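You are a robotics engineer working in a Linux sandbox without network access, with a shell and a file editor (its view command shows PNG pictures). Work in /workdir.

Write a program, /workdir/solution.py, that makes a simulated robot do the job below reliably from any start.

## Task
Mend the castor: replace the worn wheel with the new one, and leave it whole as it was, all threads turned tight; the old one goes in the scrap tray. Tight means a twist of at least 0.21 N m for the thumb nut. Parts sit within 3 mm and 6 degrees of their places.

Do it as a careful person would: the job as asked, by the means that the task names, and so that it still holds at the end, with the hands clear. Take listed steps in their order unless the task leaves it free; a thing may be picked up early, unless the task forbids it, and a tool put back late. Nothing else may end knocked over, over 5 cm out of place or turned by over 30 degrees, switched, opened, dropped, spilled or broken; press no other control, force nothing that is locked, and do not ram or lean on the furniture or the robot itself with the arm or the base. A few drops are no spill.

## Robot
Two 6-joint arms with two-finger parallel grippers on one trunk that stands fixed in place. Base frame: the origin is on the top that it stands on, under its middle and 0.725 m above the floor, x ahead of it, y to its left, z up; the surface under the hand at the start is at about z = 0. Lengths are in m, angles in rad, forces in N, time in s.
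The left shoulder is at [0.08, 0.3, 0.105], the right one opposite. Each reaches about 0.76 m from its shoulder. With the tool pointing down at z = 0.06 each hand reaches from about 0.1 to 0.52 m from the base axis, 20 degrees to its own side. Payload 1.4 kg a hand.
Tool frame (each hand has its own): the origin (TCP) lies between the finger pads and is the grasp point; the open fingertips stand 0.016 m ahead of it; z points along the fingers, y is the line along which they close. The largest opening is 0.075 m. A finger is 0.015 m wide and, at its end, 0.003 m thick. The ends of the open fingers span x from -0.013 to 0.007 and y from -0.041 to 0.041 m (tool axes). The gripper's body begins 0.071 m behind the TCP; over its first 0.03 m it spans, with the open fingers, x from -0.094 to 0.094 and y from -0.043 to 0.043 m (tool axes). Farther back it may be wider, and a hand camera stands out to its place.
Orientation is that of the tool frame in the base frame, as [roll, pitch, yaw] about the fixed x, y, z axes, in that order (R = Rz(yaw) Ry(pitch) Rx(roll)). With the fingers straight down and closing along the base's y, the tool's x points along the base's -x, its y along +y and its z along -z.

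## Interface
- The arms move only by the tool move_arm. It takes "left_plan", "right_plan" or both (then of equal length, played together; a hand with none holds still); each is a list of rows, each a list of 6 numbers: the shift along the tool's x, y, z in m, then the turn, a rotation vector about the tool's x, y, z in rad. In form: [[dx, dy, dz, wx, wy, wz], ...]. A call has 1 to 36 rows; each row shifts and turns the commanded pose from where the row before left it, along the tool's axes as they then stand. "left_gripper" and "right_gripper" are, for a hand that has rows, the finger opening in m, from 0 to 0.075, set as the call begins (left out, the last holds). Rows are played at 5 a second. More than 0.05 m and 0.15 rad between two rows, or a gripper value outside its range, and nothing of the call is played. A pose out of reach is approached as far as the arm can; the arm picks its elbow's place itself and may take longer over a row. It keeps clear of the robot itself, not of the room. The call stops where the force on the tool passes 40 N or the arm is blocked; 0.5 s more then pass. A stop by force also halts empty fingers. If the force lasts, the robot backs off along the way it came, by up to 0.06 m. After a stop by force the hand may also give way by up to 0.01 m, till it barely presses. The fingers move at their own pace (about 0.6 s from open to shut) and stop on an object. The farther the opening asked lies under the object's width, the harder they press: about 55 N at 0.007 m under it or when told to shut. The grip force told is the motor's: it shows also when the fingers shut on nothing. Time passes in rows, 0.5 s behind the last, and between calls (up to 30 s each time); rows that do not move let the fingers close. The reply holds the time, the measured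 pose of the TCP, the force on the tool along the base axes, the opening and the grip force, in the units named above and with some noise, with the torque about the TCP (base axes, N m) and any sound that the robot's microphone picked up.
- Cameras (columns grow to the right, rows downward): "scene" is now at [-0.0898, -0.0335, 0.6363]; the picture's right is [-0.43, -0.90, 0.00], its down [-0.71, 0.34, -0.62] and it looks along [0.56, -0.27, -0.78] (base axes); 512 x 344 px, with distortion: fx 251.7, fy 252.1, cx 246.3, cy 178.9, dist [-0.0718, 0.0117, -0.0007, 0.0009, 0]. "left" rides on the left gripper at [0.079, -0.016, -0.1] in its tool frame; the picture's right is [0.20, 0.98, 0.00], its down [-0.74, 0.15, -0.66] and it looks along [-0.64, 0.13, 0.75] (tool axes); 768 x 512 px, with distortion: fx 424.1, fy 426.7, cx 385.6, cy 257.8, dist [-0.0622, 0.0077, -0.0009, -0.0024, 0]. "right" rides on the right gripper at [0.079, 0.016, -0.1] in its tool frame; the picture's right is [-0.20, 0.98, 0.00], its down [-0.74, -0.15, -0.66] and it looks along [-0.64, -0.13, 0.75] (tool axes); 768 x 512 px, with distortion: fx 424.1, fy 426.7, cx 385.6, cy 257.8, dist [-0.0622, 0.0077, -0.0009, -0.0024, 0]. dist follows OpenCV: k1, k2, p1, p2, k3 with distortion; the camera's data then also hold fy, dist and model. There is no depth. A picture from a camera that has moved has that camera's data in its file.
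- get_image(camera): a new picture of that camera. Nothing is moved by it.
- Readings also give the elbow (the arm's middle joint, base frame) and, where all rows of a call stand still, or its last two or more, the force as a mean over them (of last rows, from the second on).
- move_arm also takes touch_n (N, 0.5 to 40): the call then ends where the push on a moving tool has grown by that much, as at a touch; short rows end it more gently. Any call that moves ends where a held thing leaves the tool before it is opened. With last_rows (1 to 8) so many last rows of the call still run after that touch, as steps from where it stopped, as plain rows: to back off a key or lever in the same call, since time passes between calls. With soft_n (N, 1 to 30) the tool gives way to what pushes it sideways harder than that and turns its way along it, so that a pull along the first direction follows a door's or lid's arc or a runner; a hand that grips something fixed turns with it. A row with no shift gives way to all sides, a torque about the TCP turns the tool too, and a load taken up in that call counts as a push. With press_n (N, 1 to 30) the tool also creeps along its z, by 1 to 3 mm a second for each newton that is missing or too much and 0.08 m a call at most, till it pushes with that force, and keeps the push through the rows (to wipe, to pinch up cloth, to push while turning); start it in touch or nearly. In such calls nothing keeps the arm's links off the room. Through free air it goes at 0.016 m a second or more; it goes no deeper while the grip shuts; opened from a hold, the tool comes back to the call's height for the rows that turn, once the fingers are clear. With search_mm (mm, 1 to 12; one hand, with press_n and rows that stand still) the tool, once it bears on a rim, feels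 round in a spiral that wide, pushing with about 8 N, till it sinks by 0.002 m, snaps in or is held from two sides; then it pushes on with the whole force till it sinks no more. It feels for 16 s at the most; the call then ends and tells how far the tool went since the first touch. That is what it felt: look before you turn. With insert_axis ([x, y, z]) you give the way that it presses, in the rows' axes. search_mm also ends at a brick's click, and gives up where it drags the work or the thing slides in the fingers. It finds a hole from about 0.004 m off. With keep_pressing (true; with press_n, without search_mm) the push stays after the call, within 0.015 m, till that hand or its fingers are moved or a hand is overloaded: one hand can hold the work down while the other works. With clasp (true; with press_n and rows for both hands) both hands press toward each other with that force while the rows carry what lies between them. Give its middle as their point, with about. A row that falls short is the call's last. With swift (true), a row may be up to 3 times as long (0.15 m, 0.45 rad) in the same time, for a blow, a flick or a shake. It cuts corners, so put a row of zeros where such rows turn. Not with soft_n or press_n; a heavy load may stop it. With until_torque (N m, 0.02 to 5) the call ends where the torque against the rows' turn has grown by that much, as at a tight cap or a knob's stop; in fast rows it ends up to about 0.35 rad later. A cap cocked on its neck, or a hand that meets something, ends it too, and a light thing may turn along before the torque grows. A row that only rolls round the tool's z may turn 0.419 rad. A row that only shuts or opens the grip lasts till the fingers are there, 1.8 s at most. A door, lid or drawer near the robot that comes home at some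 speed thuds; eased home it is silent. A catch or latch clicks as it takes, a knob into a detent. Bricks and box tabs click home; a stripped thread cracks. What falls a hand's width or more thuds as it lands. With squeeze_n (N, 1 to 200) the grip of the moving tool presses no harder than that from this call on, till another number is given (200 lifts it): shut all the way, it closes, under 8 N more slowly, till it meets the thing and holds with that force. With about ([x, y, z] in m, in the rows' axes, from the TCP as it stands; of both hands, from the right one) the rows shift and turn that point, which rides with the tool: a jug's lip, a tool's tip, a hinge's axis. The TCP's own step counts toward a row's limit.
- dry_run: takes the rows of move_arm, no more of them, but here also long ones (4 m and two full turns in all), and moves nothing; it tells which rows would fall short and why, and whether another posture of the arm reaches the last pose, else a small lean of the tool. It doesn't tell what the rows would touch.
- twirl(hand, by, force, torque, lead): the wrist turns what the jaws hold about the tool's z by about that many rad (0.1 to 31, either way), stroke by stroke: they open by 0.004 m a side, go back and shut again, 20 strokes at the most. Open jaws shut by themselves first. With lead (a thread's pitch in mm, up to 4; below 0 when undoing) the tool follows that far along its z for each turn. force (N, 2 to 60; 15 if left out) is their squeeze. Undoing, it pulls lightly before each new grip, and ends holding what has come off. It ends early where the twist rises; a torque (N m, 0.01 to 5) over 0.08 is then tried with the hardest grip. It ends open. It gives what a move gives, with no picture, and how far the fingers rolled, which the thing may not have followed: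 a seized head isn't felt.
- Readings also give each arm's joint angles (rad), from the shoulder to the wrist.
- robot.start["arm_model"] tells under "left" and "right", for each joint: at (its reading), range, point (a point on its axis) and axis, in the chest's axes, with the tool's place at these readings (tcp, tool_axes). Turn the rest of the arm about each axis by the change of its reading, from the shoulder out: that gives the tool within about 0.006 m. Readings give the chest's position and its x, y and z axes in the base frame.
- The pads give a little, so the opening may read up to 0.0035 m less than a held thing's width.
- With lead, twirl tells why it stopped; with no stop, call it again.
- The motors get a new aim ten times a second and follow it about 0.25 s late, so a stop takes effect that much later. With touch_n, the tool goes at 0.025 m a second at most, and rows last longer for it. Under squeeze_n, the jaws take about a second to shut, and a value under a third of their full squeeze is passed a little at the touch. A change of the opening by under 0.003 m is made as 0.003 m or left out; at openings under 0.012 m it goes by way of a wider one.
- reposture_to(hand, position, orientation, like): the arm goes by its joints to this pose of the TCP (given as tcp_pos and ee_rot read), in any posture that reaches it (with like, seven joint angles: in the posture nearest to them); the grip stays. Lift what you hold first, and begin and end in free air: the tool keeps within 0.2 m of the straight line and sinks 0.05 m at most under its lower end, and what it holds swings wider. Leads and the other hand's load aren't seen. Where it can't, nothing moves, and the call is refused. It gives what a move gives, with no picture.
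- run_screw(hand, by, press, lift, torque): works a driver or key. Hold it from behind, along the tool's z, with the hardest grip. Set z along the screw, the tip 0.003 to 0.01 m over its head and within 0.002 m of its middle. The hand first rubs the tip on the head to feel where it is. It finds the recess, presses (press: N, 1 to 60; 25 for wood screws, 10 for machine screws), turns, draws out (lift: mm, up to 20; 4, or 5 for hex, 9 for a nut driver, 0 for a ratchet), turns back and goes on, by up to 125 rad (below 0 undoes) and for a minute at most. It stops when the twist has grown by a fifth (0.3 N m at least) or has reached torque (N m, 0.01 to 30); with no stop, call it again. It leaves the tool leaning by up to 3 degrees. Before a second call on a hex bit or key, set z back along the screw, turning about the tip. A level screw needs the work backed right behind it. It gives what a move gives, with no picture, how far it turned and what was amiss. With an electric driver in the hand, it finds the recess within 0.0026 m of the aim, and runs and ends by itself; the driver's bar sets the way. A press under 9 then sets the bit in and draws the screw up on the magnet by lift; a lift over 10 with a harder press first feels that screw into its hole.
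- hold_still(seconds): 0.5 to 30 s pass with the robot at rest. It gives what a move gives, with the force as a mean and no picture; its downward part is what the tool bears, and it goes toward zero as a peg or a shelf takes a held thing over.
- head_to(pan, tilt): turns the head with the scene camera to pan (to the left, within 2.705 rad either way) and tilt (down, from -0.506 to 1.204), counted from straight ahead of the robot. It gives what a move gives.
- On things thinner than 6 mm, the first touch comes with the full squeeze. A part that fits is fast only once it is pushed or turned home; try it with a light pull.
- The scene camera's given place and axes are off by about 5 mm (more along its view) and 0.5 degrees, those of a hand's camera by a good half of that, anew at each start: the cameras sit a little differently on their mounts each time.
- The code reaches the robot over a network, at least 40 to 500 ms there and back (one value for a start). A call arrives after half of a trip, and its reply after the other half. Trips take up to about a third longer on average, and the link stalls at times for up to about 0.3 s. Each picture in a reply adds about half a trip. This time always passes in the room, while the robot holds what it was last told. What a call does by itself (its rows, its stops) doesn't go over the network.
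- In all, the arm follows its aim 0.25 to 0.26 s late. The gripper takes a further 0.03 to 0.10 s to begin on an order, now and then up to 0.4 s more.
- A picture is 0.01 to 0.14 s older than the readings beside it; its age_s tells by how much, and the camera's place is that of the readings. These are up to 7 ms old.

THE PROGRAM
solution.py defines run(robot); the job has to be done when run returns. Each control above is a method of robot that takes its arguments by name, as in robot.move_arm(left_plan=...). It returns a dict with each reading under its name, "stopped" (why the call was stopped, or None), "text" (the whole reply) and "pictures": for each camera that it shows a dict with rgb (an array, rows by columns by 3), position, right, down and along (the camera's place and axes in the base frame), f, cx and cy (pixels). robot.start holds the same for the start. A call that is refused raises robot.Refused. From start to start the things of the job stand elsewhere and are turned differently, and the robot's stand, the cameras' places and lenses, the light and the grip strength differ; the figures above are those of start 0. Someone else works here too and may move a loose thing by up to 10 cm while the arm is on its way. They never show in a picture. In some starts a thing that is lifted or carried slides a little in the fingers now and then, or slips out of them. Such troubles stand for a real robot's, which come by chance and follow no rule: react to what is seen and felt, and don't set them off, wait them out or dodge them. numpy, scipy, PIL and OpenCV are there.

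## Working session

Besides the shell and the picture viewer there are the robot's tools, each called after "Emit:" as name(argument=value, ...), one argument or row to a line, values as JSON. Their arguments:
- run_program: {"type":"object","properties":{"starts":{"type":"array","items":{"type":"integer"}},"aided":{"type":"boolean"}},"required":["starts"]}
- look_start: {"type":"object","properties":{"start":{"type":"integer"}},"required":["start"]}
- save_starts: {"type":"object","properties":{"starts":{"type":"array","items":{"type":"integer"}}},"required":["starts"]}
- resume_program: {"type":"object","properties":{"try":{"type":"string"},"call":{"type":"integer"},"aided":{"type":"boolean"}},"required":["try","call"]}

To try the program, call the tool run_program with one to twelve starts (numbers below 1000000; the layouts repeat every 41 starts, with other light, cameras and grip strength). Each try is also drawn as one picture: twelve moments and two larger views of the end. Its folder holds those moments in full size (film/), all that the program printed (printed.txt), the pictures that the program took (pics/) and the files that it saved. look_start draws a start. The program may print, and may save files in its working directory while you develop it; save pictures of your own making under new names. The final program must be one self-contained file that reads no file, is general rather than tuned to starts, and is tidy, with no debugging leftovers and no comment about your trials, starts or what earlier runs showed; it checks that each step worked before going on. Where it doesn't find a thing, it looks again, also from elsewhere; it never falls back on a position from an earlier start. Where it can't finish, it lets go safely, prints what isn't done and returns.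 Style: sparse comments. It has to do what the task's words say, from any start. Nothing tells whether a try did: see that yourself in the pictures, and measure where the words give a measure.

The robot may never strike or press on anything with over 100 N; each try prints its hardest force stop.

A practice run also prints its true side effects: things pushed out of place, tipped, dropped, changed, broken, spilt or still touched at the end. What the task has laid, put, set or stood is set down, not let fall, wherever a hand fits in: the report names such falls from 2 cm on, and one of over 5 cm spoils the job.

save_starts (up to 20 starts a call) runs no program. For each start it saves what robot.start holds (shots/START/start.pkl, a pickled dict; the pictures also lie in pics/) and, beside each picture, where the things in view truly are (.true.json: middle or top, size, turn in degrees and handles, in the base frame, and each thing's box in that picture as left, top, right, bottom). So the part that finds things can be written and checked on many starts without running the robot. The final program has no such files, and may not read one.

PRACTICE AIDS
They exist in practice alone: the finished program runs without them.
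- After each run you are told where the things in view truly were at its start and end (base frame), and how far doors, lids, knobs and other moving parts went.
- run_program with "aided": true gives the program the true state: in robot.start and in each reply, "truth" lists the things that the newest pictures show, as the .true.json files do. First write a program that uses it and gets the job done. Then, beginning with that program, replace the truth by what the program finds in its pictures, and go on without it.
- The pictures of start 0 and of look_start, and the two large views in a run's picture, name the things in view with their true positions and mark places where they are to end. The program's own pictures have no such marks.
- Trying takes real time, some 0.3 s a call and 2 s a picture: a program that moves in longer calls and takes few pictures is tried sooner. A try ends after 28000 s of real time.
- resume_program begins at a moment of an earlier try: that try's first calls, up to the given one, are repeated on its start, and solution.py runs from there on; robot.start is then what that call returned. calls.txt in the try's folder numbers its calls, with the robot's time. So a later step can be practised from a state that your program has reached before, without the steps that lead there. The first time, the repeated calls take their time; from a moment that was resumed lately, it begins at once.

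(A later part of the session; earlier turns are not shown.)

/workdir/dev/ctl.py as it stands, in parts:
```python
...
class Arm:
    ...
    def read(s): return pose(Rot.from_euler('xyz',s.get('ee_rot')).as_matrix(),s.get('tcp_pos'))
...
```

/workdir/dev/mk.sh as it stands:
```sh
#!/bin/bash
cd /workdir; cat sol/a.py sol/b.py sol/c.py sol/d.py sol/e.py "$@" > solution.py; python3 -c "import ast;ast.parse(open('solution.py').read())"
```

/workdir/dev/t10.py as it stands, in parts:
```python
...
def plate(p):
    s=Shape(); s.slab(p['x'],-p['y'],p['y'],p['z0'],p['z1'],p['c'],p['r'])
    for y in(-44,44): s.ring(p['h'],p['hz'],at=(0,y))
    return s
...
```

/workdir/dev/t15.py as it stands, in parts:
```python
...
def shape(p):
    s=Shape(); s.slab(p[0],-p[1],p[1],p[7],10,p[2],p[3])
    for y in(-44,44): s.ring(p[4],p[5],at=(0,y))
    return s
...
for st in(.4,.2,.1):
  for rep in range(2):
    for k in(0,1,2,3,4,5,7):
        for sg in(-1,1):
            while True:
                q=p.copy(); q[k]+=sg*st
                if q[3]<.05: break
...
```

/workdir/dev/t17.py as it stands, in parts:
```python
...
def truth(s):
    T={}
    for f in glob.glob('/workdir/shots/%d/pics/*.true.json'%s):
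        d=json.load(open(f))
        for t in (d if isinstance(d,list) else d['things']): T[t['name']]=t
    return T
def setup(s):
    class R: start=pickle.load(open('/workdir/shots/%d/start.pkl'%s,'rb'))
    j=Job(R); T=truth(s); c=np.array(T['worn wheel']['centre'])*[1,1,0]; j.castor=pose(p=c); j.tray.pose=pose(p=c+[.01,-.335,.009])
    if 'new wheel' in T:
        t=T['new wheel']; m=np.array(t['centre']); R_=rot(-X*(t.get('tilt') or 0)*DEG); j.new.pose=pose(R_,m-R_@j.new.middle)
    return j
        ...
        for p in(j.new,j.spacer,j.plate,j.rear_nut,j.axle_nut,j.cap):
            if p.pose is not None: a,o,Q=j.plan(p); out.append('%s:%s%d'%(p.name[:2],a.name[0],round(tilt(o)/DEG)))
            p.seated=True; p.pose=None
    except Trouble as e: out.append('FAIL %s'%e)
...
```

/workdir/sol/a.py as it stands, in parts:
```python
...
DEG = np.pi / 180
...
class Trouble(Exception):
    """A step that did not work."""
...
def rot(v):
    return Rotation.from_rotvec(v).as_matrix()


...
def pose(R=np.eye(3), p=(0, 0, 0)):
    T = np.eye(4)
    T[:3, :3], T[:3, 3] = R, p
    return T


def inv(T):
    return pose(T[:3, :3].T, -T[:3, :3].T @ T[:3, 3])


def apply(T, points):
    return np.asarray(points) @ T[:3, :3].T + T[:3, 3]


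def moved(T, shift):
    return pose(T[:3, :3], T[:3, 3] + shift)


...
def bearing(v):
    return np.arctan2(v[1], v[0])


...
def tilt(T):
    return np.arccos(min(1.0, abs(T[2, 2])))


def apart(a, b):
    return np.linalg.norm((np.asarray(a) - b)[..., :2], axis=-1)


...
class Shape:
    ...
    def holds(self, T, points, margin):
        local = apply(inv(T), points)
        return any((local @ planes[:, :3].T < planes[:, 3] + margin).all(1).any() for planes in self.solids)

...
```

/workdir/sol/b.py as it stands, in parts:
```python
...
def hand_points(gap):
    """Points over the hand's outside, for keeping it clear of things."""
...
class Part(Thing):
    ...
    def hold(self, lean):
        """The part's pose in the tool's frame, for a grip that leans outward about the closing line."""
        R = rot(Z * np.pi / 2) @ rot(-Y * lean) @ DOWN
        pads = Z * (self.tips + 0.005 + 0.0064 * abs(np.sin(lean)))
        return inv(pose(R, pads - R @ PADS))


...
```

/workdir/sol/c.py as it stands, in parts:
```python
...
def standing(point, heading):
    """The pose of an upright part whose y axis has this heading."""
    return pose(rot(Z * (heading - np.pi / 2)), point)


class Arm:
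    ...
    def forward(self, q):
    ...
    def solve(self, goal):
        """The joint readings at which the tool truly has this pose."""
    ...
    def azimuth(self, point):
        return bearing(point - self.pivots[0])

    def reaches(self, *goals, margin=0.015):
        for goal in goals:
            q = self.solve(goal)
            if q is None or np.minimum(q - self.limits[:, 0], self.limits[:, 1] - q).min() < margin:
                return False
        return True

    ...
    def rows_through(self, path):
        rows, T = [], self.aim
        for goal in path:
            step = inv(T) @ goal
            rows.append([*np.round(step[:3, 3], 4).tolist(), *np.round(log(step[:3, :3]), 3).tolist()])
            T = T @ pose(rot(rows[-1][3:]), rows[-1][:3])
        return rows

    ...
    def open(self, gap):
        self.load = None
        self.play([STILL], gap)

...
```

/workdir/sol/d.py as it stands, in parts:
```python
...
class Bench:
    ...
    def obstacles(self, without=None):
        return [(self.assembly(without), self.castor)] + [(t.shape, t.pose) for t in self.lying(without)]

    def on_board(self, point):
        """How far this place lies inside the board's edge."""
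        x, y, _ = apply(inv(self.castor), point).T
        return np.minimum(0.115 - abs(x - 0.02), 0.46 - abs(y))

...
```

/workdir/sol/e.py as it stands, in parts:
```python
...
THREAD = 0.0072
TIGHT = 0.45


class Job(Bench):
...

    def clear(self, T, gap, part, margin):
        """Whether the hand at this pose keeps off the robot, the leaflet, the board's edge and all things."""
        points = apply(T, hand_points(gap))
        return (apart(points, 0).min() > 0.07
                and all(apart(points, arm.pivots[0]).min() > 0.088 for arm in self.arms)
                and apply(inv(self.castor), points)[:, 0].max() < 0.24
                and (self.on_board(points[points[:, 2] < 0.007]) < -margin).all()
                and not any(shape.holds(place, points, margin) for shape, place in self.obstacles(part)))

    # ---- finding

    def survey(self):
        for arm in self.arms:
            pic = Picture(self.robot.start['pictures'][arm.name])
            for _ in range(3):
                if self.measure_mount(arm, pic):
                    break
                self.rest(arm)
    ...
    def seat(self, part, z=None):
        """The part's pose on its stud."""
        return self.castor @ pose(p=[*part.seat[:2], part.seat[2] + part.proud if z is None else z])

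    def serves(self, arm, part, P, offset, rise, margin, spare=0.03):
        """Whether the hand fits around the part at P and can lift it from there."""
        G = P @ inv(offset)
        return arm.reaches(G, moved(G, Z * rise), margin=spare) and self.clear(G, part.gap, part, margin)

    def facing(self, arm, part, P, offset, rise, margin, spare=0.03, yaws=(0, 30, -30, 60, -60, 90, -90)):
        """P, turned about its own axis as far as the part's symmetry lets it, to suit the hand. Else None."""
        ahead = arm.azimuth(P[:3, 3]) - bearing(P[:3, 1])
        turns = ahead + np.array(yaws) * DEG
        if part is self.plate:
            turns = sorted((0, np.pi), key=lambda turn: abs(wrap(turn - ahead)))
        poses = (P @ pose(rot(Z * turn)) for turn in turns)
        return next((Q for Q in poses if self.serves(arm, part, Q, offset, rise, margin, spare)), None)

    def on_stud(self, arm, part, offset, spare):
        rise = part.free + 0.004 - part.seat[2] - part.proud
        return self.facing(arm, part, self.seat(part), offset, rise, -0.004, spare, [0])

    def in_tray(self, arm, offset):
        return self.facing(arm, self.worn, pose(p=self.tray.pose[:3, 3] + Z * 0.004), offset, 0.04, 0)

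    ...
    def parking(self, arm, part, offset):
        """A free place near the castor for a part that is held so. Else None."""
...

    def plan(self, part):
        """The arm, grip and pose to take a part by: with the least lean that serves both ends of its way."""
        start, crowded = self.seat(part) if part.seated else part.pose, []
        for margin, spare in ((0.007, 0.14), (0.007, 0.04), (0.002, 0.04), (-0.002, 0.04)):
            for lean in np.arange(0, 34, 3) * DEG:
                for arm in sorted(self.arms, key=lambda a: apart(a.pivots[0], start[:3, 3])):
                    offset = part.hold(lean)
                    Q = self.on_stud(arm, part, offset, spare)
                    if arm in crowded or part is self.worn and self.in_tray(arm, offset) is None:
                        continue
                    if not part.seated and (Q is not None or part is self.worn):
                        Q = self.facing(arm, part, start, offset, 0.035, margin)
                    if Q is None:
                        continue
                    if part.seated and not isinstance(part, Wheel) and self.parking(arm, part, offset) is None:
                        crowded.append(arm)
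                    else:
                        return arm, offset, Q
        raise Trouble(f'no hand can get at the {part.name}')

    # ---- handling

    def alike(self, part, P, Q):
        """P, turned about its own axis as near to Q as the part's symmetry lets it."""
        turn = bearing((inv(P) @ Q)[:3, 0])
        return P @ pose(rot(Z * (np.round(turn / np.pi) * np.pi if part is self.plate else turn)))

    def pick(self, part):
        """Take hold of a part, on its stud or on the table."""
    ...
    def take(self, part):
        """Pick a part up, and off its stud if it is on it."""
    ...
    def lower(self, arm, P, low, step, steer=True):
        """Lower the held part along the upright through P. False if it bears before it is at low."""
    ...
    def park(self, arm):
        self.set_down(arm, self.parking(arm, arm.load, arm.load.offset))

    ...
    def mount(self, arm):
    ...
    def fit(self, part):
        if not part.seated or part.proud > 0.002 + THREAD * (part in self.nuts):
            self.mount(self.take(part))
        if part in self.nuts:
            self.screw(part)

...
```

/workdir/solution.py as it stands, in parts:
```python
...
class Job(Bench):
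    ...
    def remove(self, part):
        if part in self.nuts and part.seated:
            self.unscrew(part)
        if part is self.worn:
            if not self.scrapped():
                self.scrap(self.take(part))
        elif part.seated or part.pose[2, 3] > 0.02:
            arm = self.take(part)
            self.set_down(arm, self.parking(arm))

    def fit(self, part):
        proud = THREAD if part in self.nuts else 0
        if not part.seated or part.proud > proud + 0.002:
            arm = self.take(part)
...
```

```bash
cd /workdir; cat > /tmp/q.py <<'E'
import sys; sys.argv=['x']; __name__='q'
exec(open('/workdir/dev/t17.py').read())
j=setup(38); print(j.left.pivots, j.left.limits)
j.worn.seated=j.cap.seated=j.plate.seated=j.spacer.seated=j.axle_nut.seated=j.rear_nut.seated=False
a=j.left;p=j.new
for lean in range(-12,34,6):
    o=p.hold(lean*DEG); row=[lean,j.on_stud(a,p,o,.04) is not None]
    for yaw in(0,30,-30,60,-60,90,-90):
        Q=p.pose@pose(rot(Z*(a.azimuth(p.pose[:3,3])-bearing(p.pose[:3,1])+yaw*DEG))); G=Q@inv(o)
        row.append('%d%d/%.0f'%(a.reaches(G),j.clear(G,p.gap,p,.002),1e3*apart(apply(G,hand_points(p.gap)),a.pivots[0]).min()))
    print(*row)
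for s in range(41):
    T=truth(s); t=T.get('castor leaflet')
    if t: print(s,np.round((np.array(t['centre'])-T['worn wheel']['centre'])[:2]*1e3),t.get('size'),t.get('yaw'),t.get('tilt'),end=' ; ')
print(t)
E
python3 /tmp/q.py
```

```text
[[0.0601 0.3001 0.0641]
 [0.0801 0.3    0.105 ]
 [0.1906 0.2995 0.3448]
 [0.4419 0.2984 0.3661]
 [0.4818 0.2983 0.2923]
 [0.4425 0.2983 0.2568]] [[-2.58309  3.01942]
 [-1.53589  2.05949]
 [ 0.03491  3.05433]
 [-1.53589  1.53589]
 [ 0.03491  3.10669]
 [-2.05949  2.05949]]
-12 False 10/69 10/56 10/56 10/82 10/82 10/70 10/70
-6 False 10/59 10/47 10/47 10/82 10/82 10/70 10/70
0 False 10/50 10/40 10/40 10/82 10/82 10/70 10/70
6 False 10/42 10/35 10/35 10/76 10/76 10/70 10/70
12 False 10/35 10/31 10/31 10/71 10/71 10/70 10/70
18 True 10/30 10/29 10/29 10/67 10/67 10/70 10/70
24 True 10/26 10/28 10/28 10/63 10/63 10/70 10/70
30 True 10/23 10/27 10/27 10/60 10/60 10/70 10/70
0 [272.  -3.] [0.42, 0.193, 0.265] -93.0 0 ; 1 [296.  80.] [0.42, 0.193, 0.265] -91.0 0 ; 2 [263. 123.] [0.42, 0.193, 0.265] -92.0 0 ; 3 [328.  27.] [0.42, 0.193, 0.265] -90.0 0 ; 4 [297. -91.] [0.42, 0.193, 0.265] -90.0 0 ; 5 [274. 104.] [0.42, 0.193, 0.265] -85.0 0 ; 6 [272. -11.] [0.42, 0.193, 0.265] -89.0 0 ; 7 [264.  -9.] [0.42, 0.193, 0.265] -91.0 0 ; 8 [298. -85.] [0.42, 0.193, 0.265] -95.0 0 ; 9 [280.  21.] [0.42, 0.193, 0.265] -88.0 0 ; 10 [294.  26.] [0.42, 0.193, 0.265] -97.0 0 ; 11 [ 290. -112.] [0.42, 0.193, 0.265] -85.0 0 ; 12 [254. -16.] [0.42, 0.193, 0.265] -90.0 0 ; 13 [295.   3.] [0.42, 0.193, 0.265] -95.0 0 ; 14 [ 274. -102.] [0.42, 0.193, 0.265] -93.0 0 ; 15 [307.  51.] [0.42, 0.193, 0.265] -97.0 0 ; 16 [287.  20.] [0.42, 0.193, 0.265] -88.0 0 ; 17 [285.  35.] [0.42, 0.193, 0.265] -81.0 0 ; 18 [294. -15.] [0.42, 0.193, 0.265] -98.0 0 ; 19 [298. -54.]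 [0.42, 0.193, 0.265] -87.0 0 ; 20 [273. -39.] [0.42, 0.193, 0.265] -85.0 0 ; 21 [273. -27.] [0.42, 0.193, 0.265] -93.0 0 ; 22 [255. -16.] [0.42, 0.193, 0.265] -89.0 0 ; 23 [287.  93.] [0.42, 0.193, 0.265] -93.0 0 ; 24 [308. -57.] [0.42, 0.193, 0.265] -83.0 0 ; 25 [ 289. -121.] [0.42, 0.193, 0.265] -95.0 0 ; 26 [286. -74.] [0.42, 0.193, 0.265] -88.0 0 ; 27 [311. -77.] [0.42, 0.193, 0.265] -91.0 0 ; 28 [265. 107.] [0.42, 0.193, 0.265] -94.0 0 ; 29 [309.  51.] [0.42, 0.193, 0.265] -95.0 0 ; 30 [299.  46.] [0.42, 0.193, 0.265] -86.0 0 ; 31 [280.  32.] [0.42, 0.193, 0.265] -82.0 0 ; 32 [275. -37.] [0.42, 0.193, 0.265] -91.0 0 ; 33 [270.  43.] [0.42, 0.193, 0.265] -85.0 0 ; 34 [281. -31.] [0.42, 0.193, 0.265] -86.0 0 ; 35 [286. -46.] [0.42, 0.193, 0.265] -90.0 0 ; 36 [267. -92.] [0.42, 0.193, 0.265] -89.0 0 ; 37 [322. -40.] [0.42, 0.193, 0.265] -92.0 0 ; 38 [ 255. -101.] [0.42, 0.193, 0.265] -90.0 0 ; 39 [291.  67.] [0.42, 0.193, 0.265] -92.0 0 ; 40 [309.   5.] [0.42, 0.193, 0.265] -85.0 0 ; {'name': 'castor leaflet', 'centre': [0.609, 0.09, 0.133], 'size': [0.42, 0.193, 0.265], 'yaw': -85.0, 'tilt': 0, 'foot_top_z': [0.0, 0.265], 'box': [-12, 229, 346, 530]}
```

```bash
cd /workdir; cat > dev/e12.py <<'E'
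def run(robot):
    j=Job(robot); a=j.left; p=j.new; first=True
    for az in (17,-40,60):
      for lean in (-12,0,18):
        for yw in (0,45,60,90,-60):
            row=[]
            for r in (.18,.165,.15,.135,.12,.105):
                pt=a.pivots[0]*[1,1,0]+rot(Z*az*DEG)@X*r+Z*.0086
                G=standing(pt,(az+yw)*DEG)@inv(p.hold(lean*DEG)); H=moved(G,Z*.1); H0=moved(H,rot(Z*az*DEG)@X*.08)
                d=1e3*apart(apply(G,hand_points(p.gap)),a.pivots[0]).min()
                try: t=robot.dry_run(left_plan=a.rows_through([H0,H,G]))['text']
                except robot.Refused as e: t='REF '+str(e)
                if first or (r<.11 and az==17 and yw==0): print(repr(t[:600])); first=False
                bad='body' in t or 'short' in t and 'no row' not in t.lower()
                row.append('%.0f:%.0f%s'%(r*1e3,d,'X' if bad else ''))
                if bad: row.append(t[:110].replace('\n',' ')); break
            print(az,lean,yw,*row)
E
dev/mk.sh dev/hook.py dev/e12.py
```

```text
(no output)
```

Emit:
run_program(
  starts=[38],
  aided=true,
)

```text
start 38: the program ran to its end; ended at 6 s after 136 calls; force stops 0; side effects: none; picture: runs/026_start38/film.png
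truly, at the start (base frame, m): new wheel middle [0.204, 0.343, 0.031], turned -175.0 degrees; side plate middle [0.25, -0.109, 0.099], turned -90.0 degrees; thumb nut middle [0.25, -0.153, 0.111], turned -90.0 degrees; thumb nut middle [0.25, -0.065, 0.111], turned -90.0 degrees; yellow axle cap middle [0.25, -0.065, 0.126], turned -90.0 degrees; worn wheel middle [0.25, -0.065, 0.059], turned -90.0 degrees; scrap tray top [0.26, -0.4, 0.013], turned -90.0 degrees; castor leaflet middle [0.505, -0.166, 0.133], turned -90.0 degrees; scrap tray middle [0.26, -0.4, 0.023], turned -90.0 degrees; castor fork in its holder middle [0.25, -0.128, 0.068], turned -90.0 degrees; repair board middle [0.27, -0.065, 0.005], turned -90.0 degrees; yut throwing stick middle [0.38, 0.632, 0.046], turned -90.0 degrees; yut throwing stick middle [0.38, 0.664, 0.046], turned -90.0 degrees; game tray middle [0.38, 0.68, 0.05], turned -180.0 degrees; yut throwing stick middle [0.38, 0.696, 0.046], turned -90.0 degrees; yut throwing stick middle [0.38, 0.728, 0.046], turned -90.0 degrees
truly, at the end (base frame, m): new wheel middle [0.204, 0.343, 0.031], turned -175.0 degrees; side plate middle [0.25, -0.109, 0.099], turned -90.0 degrees; thumb nut middle [0.25, -0.153, 0.111], turned -90.0 degrees; thumb nut middle [0.25, -0.065, 0.111], turned -90.0 degrees; yellow axle cap middle [0.25, -0.065, 0.126], turned -90.0 degrees; worn wheel middle [0.25, -0.065, 0.059], turned -90.0 degrees; scrap tray top [0.26, -0.4, 0.013], turned -90.0 degrees; castor leaflet middle [0.505, -0.166, 0.133], turned -90.0 degrees; scrap tray middle [0.26, -0.4, 0.023], turned -90.0 degrees; castor fork in its holder middle [0.25, -0.128, 0.068], turned -90.0 degrees; repair board middle [0.27, -0.065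, 0.005], turned -90.0 degrees; yut throwing stick middle [0.38, 0.632, 0.046], turned -90.0 degrees; yut throwing stick middle [0.38, 0.664, 0.046], turned -90.0 degrees; game tray middle [0.38, 0.68, 0.05], turned -180.0 degrees; yut throwing stick middle [0.38, 0.696, 0.046], turned -90.0 degrees; yut throwing stick middle [0.38, 0.728, 0.046], turned -90.0 degrees
d would fall short: row 3 (row 3: the arm would meet the robot's body; short by 0.035 m and 0.0 rad; n
-40 18 90 180:100X left hand would fall short: row 2 (row 2: joint 4 at its end (1 is at the shoulder); short by 0.007 m and 0.0 
-40 18 -60 180:96 165:81 150:67 135:52X left hand would fall short: row 3 (row 3: the arm would meet the robot's body; short by 0.005 m and 0.0 rad; n
60 -12 0 180:99X left hand would fall short: row 1, 2 (row 1: joint 4 at its end (1 is at the shoulder); short by 0.088 m and 0
60 -12 45 180:92X left hand would fall short: row 1, 2 (row 1: joint 4 at its end (1 is at the shoulder); short by 0.049 m and 0
60 -12 60 180:108X left hand would fall short: row 1, 2 (row 1: joint 4 at its end (1 is at the shoulder); short by 0.009 m and 0
60 -12 90 180:100 165:85 150:70X left hand would fall short: row 2 (row 2: joint 4 at its end (1 is at the shoulder); short by 0.011 m and 0.0 
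60 -12 -60 180:108X left hand would fall short: row 1, 2 (row 1: joint 4 at its end (1 is at the shoulder); short by 0.011 m and 0
60 0 0 180:80 165:65 150:50 135:35X left hand would fall short: row 3 (row 3: the arm would meet the robot's body; short by 0.016 m and 0.0 rad; n
60 0 45 180:84 165:71 150:58 135:48X left hand would fall short: row 3 (row 3: the arm would meet the robot's body; short by 0.018 m and 0.0 rad; n
60 0 60 180:108 165:95 150:82 135:68X left hand would fall short: row 3 (row 3: the arm would meet the robot's body; short by 0.017 m and 0.0 rad; n
60 0 90 180:100 165:85 150:70 135:55X left hand would fall short: row 2, 3 (row 2: joint 4 at its end (1 is at the shoulder); short by 0.015 m and 0
60 0 -60 180:108 165:95 150:82 135:68 120:55X left hand would fall short: row 2, 3 (row 2: joint 4 at its end (1 is at the shoulder); short by 0.009 m and 0
60 18 0 180:59X left hand would fall short: row 3 (row 3: the arm would meet the robot's body; short by 0.022 m and 0.0 rad; n
60 18 45 180:80 165:69 150:58 135:48X left hand would fall short: row 3 (row 3: the arm would meet the robot's body; short by 0.016 m and 0.0 rad; n
60 18 60 180:96 165:81 150:67 135:52X left hand would fall short: row 3 (row 3: the arm would meet the robot's body; short by 0.017 m and 0.0 rad; n
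60 18 90 180:100X left hand would fall short: row 2 (row 2: joint 4 at its end (1 is at the shoulder); short by 0.007 m and 0.0 
60 18 -60 180:96 165:81 150:67 135:52X left hand would fall short: row 3 (row 3: the arm would meet the robot's body; short by 0.005 m and 0.0 rad; n
```

```bash
cd /workdir; cut -c1-700 runs/026_start38/printed.txt
```

```text
'left hand would fall short: row 1, 2 (row 1: joint 4 at its end (1 is at the shoulder); short by 0.057 m and 0.175 rad; another posture of the arm reaches the last pose)'
17 -12 0 180:99X left hand would fall short: row 1, 2 (row 1: joint 4 at its end (1 is at the shoulder); short by 0.057 m and 0
17 -12 45 180:92X left hand would fall short: row 1, 2 (row 1: joint 4 at its end (1 is at the shoulder); short by 0.032 m and 0
17 -12 60 180:108X left hand would fall short: row 1, 2 (row 1: joint 4 at its end (1 is at the shoulder); short by 0.007 m and 0
17 -12 90 180:100 165:85 150:70X left hand would fall short: row 2 (row 2: joint 4 at its end (1 is at the shoulder); short by 0.016 m and 0.0 
17 -12 -60 180:108X left hand would fall short: row 1, 2 (row 1: joint 4 at its end (1 is at the shoulder); short by 0.011 m and 0
17 0 0 180:80 165:65 150:50 135:35X left hand would fall short: row 3 (row 3: the arm would meet the robot's body; short by 0.016 m and 0.0 rad; n
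17 0 45 180:84 165:71 150:58 135:48 120:37 105:27X left hand would fall short: row 2 (row 2: joint 4 at its end (1 is at the shoulder); short by 0.018 m and 0.0 
17 0 60 180:108 165:95 150:82 135:68 120:55X left hand would fall short: row 2 (row 2: joint 4 at its end (1 is at the shoulder); short by 0.009 m and 0.0 
17 0 90 180:100 165:85 150:70 135:55X left hand would fall short: row 2 (row 2: joint 4 at its end (1 is at the shoulder); short by 0.017 m and 0.0 
17 0 -60 180:108 165:95 150:82 135:68 120:55X left hand would fall short: row 2, 3 (row 2: joint 4 at its end (1 is at the shoulder); short by 0.011 m and 0
17 18 0 180:59X left hand would fall short: row 3 (row 3: the arm would meet the robot's body; short by 0.02 m and 0.0 rad; no
17 18 45 180:80 165:69 150:58 135:48 120:37X left hand would fall short: row 3 (row 3: the arm would meet the robot's body; short by 0.008 m and 0.0 rad; n
17 18 60 180:96 165:81 150:67 135:52 120:38X left hand would fall short: row 3 (row 3: the arm would meet the robot's body; short by 0.033 m and 0.0 rad; n
17 18 90 180:100X left hand would fall short: row 2 (row 2: joint 4 at its end (1 is at the shoulder); short by 0.009 m and 0.0 
17 18 -60 180:96 165:81 150:67 135:52X left hand would fall short: row 3 (row 3: the arm would meet the robot's body; short by 0.006 m and 0.0 rad; n
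-40 -12 0 180:99X left hand would fall short: row 1, 2 (row 1: joint 4 at its end (1 is at the shoulder); short by 0.076 m and 0
-40 -12 45 180:92X left hand would fall short: row 1, 2 (row 1: joint 4 at its end (1 is at the shoulder); short by 0.054 m and 0
-40 -12 60 180:108X left hand would fall short: row 1, 2 (row 1: joint 4 at its end (1 is at the shoulder); short by 0.011 m and 0
-40 -12 90 180:100 165:85 150:70X left hand would fall short: row 2 (row 2: joint 4 at its end (1 is at the shoulder); short by 0.011 m and 0.0 
-40 -12 -60 180:108X left hand would fall short: row 1, 2 (row 1: joint 4 at its end (1 is at the shoulder); short by 0.007 m and 0
-40 0 0 180:80 165:65 150:50 135:35X left hand would fall short: row 3 (row 3: the arm would meet the robot's body; short by 0.018 m and 0.0 rad; n
-40 0 45 180:84 165:71 150:58 135:48 120:37 105:27X left hand would fall short: row 2 (row 2: joint 4 at its end (1 is at the shoulder); short by 0.017 m and 0.0 
-40 0 60 180:108 165:95 150:82 135:68 120:55X left hand would fall short: row 2, 3 (row 2: joint 4 at its end (1 is at the shoulder); short by 0.009 m and 0
-40 0 90 180:100 165:85 150:70 135:55X left hand would fall short: row 2 (row 2: joint 4 at its end (1 is at the shoulder); short by 0.015 m and 0.0 
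-40 0 -60 180:108 165:95 150:82 135:68 120:55X left hand would fall short: row 2 (row 2: joint 4 at its end (1 is at the shoulder); short by 0.011 m and 0.0 
-40 18 0 180:59X left hand would fall short: row 3 (row 3: the arm would meet the robot's body; short by 0.022 m and 0.0 rad; n
-40 18 45 180:80 165:69 150:58 135:48 120:37X left hand would fall short: row 3 (row 3: the arm would meet the robot's body; short by 0.009 m and 0.0 rad; n
-40 18 60 180:96 165:81 150:67 135:52 120:38X left hand would fall short: row 3 (row 3: the arm would meet the robot's body; short by 0.035 m and 0.0 rad; n
-40 18 90 180:100X left hand would fall short: row 2 (row 2: joint 4 at its end (1 is at the shoulder); short by 0.007 m and 0.0 
-40 18 -60 180:96 165:81 150:67 135:52X left hand would fall short: row 3 (row 3: the arm would meet the robot's body; short by 0.005 m and 0.0 rad; n
60 -12 0 180:99X left hand would fall short: row 1, 2 (row 1: joint 4 at its end (1 is at the shoulder); short by 0.088 m and 0
60 -12 45 180:92X left hand would fall short: row 1, 2 (row 1: joint 4 at its end (1 is at the shoulder); short by 0.049 m and 0
60 -12 60 180:108X left hand would fall short: row 1, 2 (row 1: joint 4 at its end (1 is at the shoulder); short by 0.009 m and 0
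60 -12 90 180:100 165:85 150:70X left hand would fall short: row 2 (row 2: joint 4 at its end (1 is at the shoulder); short by 0.011 m and 0.0 
60 -12 -60 180:108X left hand would fall short: row 1, 2 (row 1: joint 4 at its end (1 is at the shoulder); short by 0.011 m and 0
60 0 0 180:80 165:65 150:50 135:35X left hand would fall short: row 3 (row 3: the arm would meet the robot's body; short by 0.016 m and 0.0 rad; n
60 0 45 180:84 165:71 150:58 135:48X left hand would fall short: row 3 (row 3: the arm would meet the robot's body; short by 0.018 m and 0.0 rad; n
60 0 60 180:108 165:95 150:82 135:68X left hand would fall short: row 3 (row 3: the arm would meet the robot's body; short by 0.017 m and 0.0 rad; n
60 0 90 180:100 165:85 150:70 135:55X left hand would fall short: row 2, 3 (row 2: joint 4 at its end (1 is at the shoulder); short by 0.015 m and 0
60 0 -60 180:108 165:95 150:82 135:68 120:55X left hand would fall short: row 2, 3 (row 2: joint 4 at its end (1 is at the shoulder); short by 0.009 m and 0
60 18 0 180:59X left hand would fall short: row 3 (row 3: the arm would meet the robot's body; short by 0.022 m and 0.0 rad; n
60 18 45 180:80 165:69 150:58 135:48X left hand would fall short: row 3 (row 3: the arm would meet the robot's body; short by 0.016 m and 0.0 rad; n
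60 18 60 180:96 165:81 150:67 135:52X left hand would fall short: row 3 (row 3: the arm would meet the robot's body; short by 0.017 m and 0.0 rad; n
60 18 90 180:100X left hand would fall short: row 2 (row 2: joint 4 at its end (1 is at the shoulder); short by 0.007 m and 0.0 
60 18 -60 180:96 165:81 150:67 135:52X left hand would fall short: row 3 (row 3: the arm would meet the robot's body; short by 0.005 m and 0.0 rad; n
```

```bash
cd /workdir; python3 - <<'E'
s=open('sol/e.py').read()
def cut(a,b,new):
    global s
    i=s.index(a); j=s.index(b,i); s=s[:i]+new+s[j:]
cut("    def clear(self","    # ---- finding",'''    def clear(self, arm, T, part, margin):
        """Whether the hand at this pose keeps off the robot, the leaflet, the board's edge and all things."""
        hand = hand_points(part.gap)
        points, as_read = apply(T, hand), apply(arm.forward(arm.solve(T))[0], hand)
        return (apart(points, 0).min() > 0.07
                and all(apart(as_read, a.pivots[0]).min() > 0.076 + 2 * np.clip(margin, -0.003, 0.007)
                        for a in self.arms)
                and (apply(inv(self.castor), points) @ [1, 0, -0.36]).max() < 0.145
                and (self.on_board(points[points[:, 2] < 0.007]) < -margin).all()
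                and not any(shape.holds(place, points, margin) for shape, place in self.obstacles(part)))

''')
s=s.replace("self.clear(G, part.gap, part, margin)","self.clear(arm, G, part, margin)")
cut("    def plan(self","    # ---- handling",'''    def plan(self, part):
        """The arm, grip and pose to take a part by: with the least lean that serves both ends of its way.

        Failing that, a lying part is taken in any way, to be put down and gripped anew."""
        start, crowded = self.seat(part) if part.seated else part.pose, []
        demands = [(True, 0.007, 0.14), (True, 0.007, 0.04), (True, 0.002, 0.04), (False, 0.007, 0),
                   (False, 0.002, 0), (True, -0.002, 0.04), (False, -0.002, 0)]
        for direct, margin, spare in demands:
            for lean in np.arange(0, 40, 3) * DEG:
                for arm in sorted(self.arms, key=lambda a: apart(a.pivots[0], start[:3, 3])):
                    offset = part.hold(lean)
                    on_stud = self.on_stud(arm, part, offset, spare)
                    end = self.in_tray(arm, offset) if part is self.worn else on_stud
                    if arm in crowded or direct and end is None:
                        continue
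                    Q = on_stud if part.seated else self.facing(arm, part, start, offset, 0.035, margin)
                    if Q is None:
                        continue
                    to_park = not direct or part.seated and part is not self.worn
                    if to_park and self.parking(arm, part, offset) is None:
                        crowded.append(arm)
                    else:
                        return arm, offset, Q
        raise Trouble(f'no hand can get at the {part.name}')

''')
s=s.replace("yaws=(0, 30, -30, 60, -60, 90, -90)):","yaws=YAWS):").replace("TIGHT = 0.45\n","TIGHT = 0.45\nYAWS = 0, 30, -30, 60, -60, 72, -72, 90, -90\n")
s=s.replace("""            self.mount(self.take(part))
""","""            arm = self.take(part)
            if self.on_stud(arm, part, part.offset, -0.01) is None:
                self.park(arm)
                arm = self.take(part)
            self.mount(arm)
""")
open('sol/e.py','w').write(s)
s=open('dev/t17.py').read()
s=s.replace("""            if p.pose is not None: a,o,Q=j.plan(p); out.append('%s:%s%d'%(p.name[:2],a.name[0],round(tilt(o)/DEG)))
""","""            for rep in range(2):
                a,o,Q=j.plan(p); out.append('%s:%s%d'%(p.name[:2],a.name[0],round(tilt(o)/DEG)))
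                if j.on_stud(a,p,o,-.01) is not None: break
                p.pose=None; p.pose=j.parking(a,p,o); out.append('RELAY(%d,%d)'%tuple((p.pose-j.castor)[:2,3]*1e3))
""")
open('dev/t17.py','w').write(s)
E
(python3 dev/t17.py 0 2 4 6 8 10 14 24 34 38 > /tmp/a.txt 2>&1 & python3 dev/t17.py 1 3 13 17 21 25 31 35 37 > /tmp/b.txt 2>&1; wait); cat /tmp/a.txt /tmp/b.txt | sort -n;  dev/mk.sh dev/hook.py
```

```text
0 (0.30,-0.115) new [  8. 157.] | ca:r6(-128,-19) ax:r6(-146,60) re:r0(-146,120) si:r3(-164,-359) sp:r6(-128,180) wo:r12 | ne:r12 sp:r6 si:r3 re:r0 ax:r6 ca:r6 13s
1 (0.25,0.035) new [-15. 353.] | ca:l6(-20,120) ax:l6(-146,80) re:r3(-146,-139) si:l9(69,120) sp:l6(-2,200) wo:r15 | ne:l12 sp:l6 si:l9 re:r3 ax:l6 ca:l6 9s
2 (0.30,-0.115) new [-38. 155.] | ca:r6(-128,-19) ax:r6(-146,60) re:r0(69,100) si:r3(-164,160) sp:r6(69,160) wo:r12 | ne:r12 sp:r6 si:r3 re:r0 ax:r6 ca:r6 10s
3 (0.30,-0.015) new [-43. 396.] | ca:r9(-128,-39) ax:r9(-146,60) re:r3(-182,-99) si:r9(-164,140) sp:r9(-128,-119) wo:r15 | ne:l15 sp:r9 si:r9 re:r3 ax:r9 ca:r9 13s
4 (0.25,-0.015) new [-36. 386.] | ca:r6(-128,-79) ax:r6(-56,120) re:r0(-146,120) si:r6(33,120) sp:r6(87,-199) wo:r12 | ne:l12 sp:r6 si:r6 re:r0 ax:r6 ca:r6 16s
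6 (0.30,0.085) new [-17. 471.] | ca:l6(-38,120) ax:l6(-146,40) re:r9(-146,-139) si:l9(33,140) sp:l6(-164,-19) wo:r21 | ne:l12 sp:l6 si:l9 re:r9 ax:l6 ca:l6 9s
8 (0.30,-0.115) new [  6. 188.] | ca:r6(-128,-19) ax:r6(-146,60) re:r0(69,100) si:r3(-146,160) sp:r6(-128,-339) wo:r12 | ne:r12 sp:r6 si:r3 re:r0 ax:r6 ca:r6 13s
10 (0.30,-0.015) new [-77. 217.] | ca:r9(-128,-39) ax:r9(-146,60) re:r3(-182,-99) si:l18(33,140) sp:r9(-128,-119) wo:r15 | ne:l15 sp:r9 si:l18 re:r3 ax:r9 ca:r9 11s
13 (0.30,-0.115) new [-55. 162.] | ca:r6(-128,-19) ax:r6(-146,60) re:r0(69,100) si:r3(-164,-359) sp:r6(51,160) wo:r12 | ne:r12 sp:r6 si:r3 re:r0 ax:r6 ca:r6 12s
14 (0.25,0.035) new [-52. 413.] | ca:l6(-20,120) ax:l6(69,120) re:r3(-146,-139) si:l9(15,200) sp:l6(-128,60) wo:r15 | ne:l12 sp:l6 si:l9 re:r3 ax:l6 ca:l6 9s
17 (0.30,-0.065) new [  5. 437.] | ca:r6(-128,-39) ax:r6(-20,120) re:r3(87,-199) si:r6(-146,80) sp:r6(51,120) wo:r12 | ne:l21 sp:r6 si:r6 re:r3 ax:r6 ca:r6 10s
21 (0.30,0.085) new [-104.  289.] | ca:l6(-38,120) ax:l6(-146,40) re:r9(-146,-139) si:l9(33,140) sp:l6(-164,-19) wo:r21 | ne:l15 sp:l6 si:l9 re:r9 ax:l6 ca:l6 9s
24 (0.30,-0.115) new [-37. 146.] | ca:r6(-128,-19) ax:r6(-146,60) re:r0(69,100) si:r3(-164,160) sp:r6(69,160) wo:r12 | ne:r12 sp:r6 si:r3 re:r0 ax:r6 ca:r6 12s
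25 (0.30,-0.115) new [-79. 156.] | ca:r6(-128,-19) ax:r6(-146,60) re:r0(69,100) si:r3(-164,-359) sp:r6(33,140) wo:r12 | ne:r12 sp:r6 si:r3 re:r0 ax:r6 ca:r6 12s
31 (0.30,-0.115) new [-20. 468.] | ca:r6(-128,-19) ax:r6(-146,60) re:r0(-38,120) si:r3(87,100) sp:r6(15,140) wo:r12 | ne:l24 sp:r6 si:r3 re:r0 ax:r6 ca:r6 12s
34 (0.25,-0.065) new [  2. 434.] | ca:r3(-146,-39) ax:r6(-38,120) re:r0(33,120) si:r3(-20,180) sp:r6(87,120) wo:r12 | ne:l18 sp:r6 si:r3 re:r0 ax:r6 ca:r3 12s
35 (0.30,-0.115) new [-87. 281.] | ca:r6(-128,-19) ax:r6(-146,60) re:r0(-38,120) si:r3(87,100) sp:r6(15,140) wo:r12 | ne:r15 sp:r6 si:r3 re:r0 ax:r6 ca:r6 12s
37 (0.30,0.035) new [-47. 340.] | ca:l9(-74,100) ax:l9(-2,120) re:r6(-146,-119) si:r12(-164,20) sp:l9(-38,160) wo:r18 | ne:l15 sp:l9 si:r12 re:r6 ax:l9 ca:l9 8s
38 (0.25,-0.065) new [-46. 408.] | ca:r3(-146,-39) ax:r6(-38,120) re:r0(33,120) si:r3(-20,180) sp:r6(87,120) wo:r12 | ne:l0 RELAY(-2,300) ne:l18 sp:r6 si:r3 re:r0 ax:r6 ca:r3 24s
```

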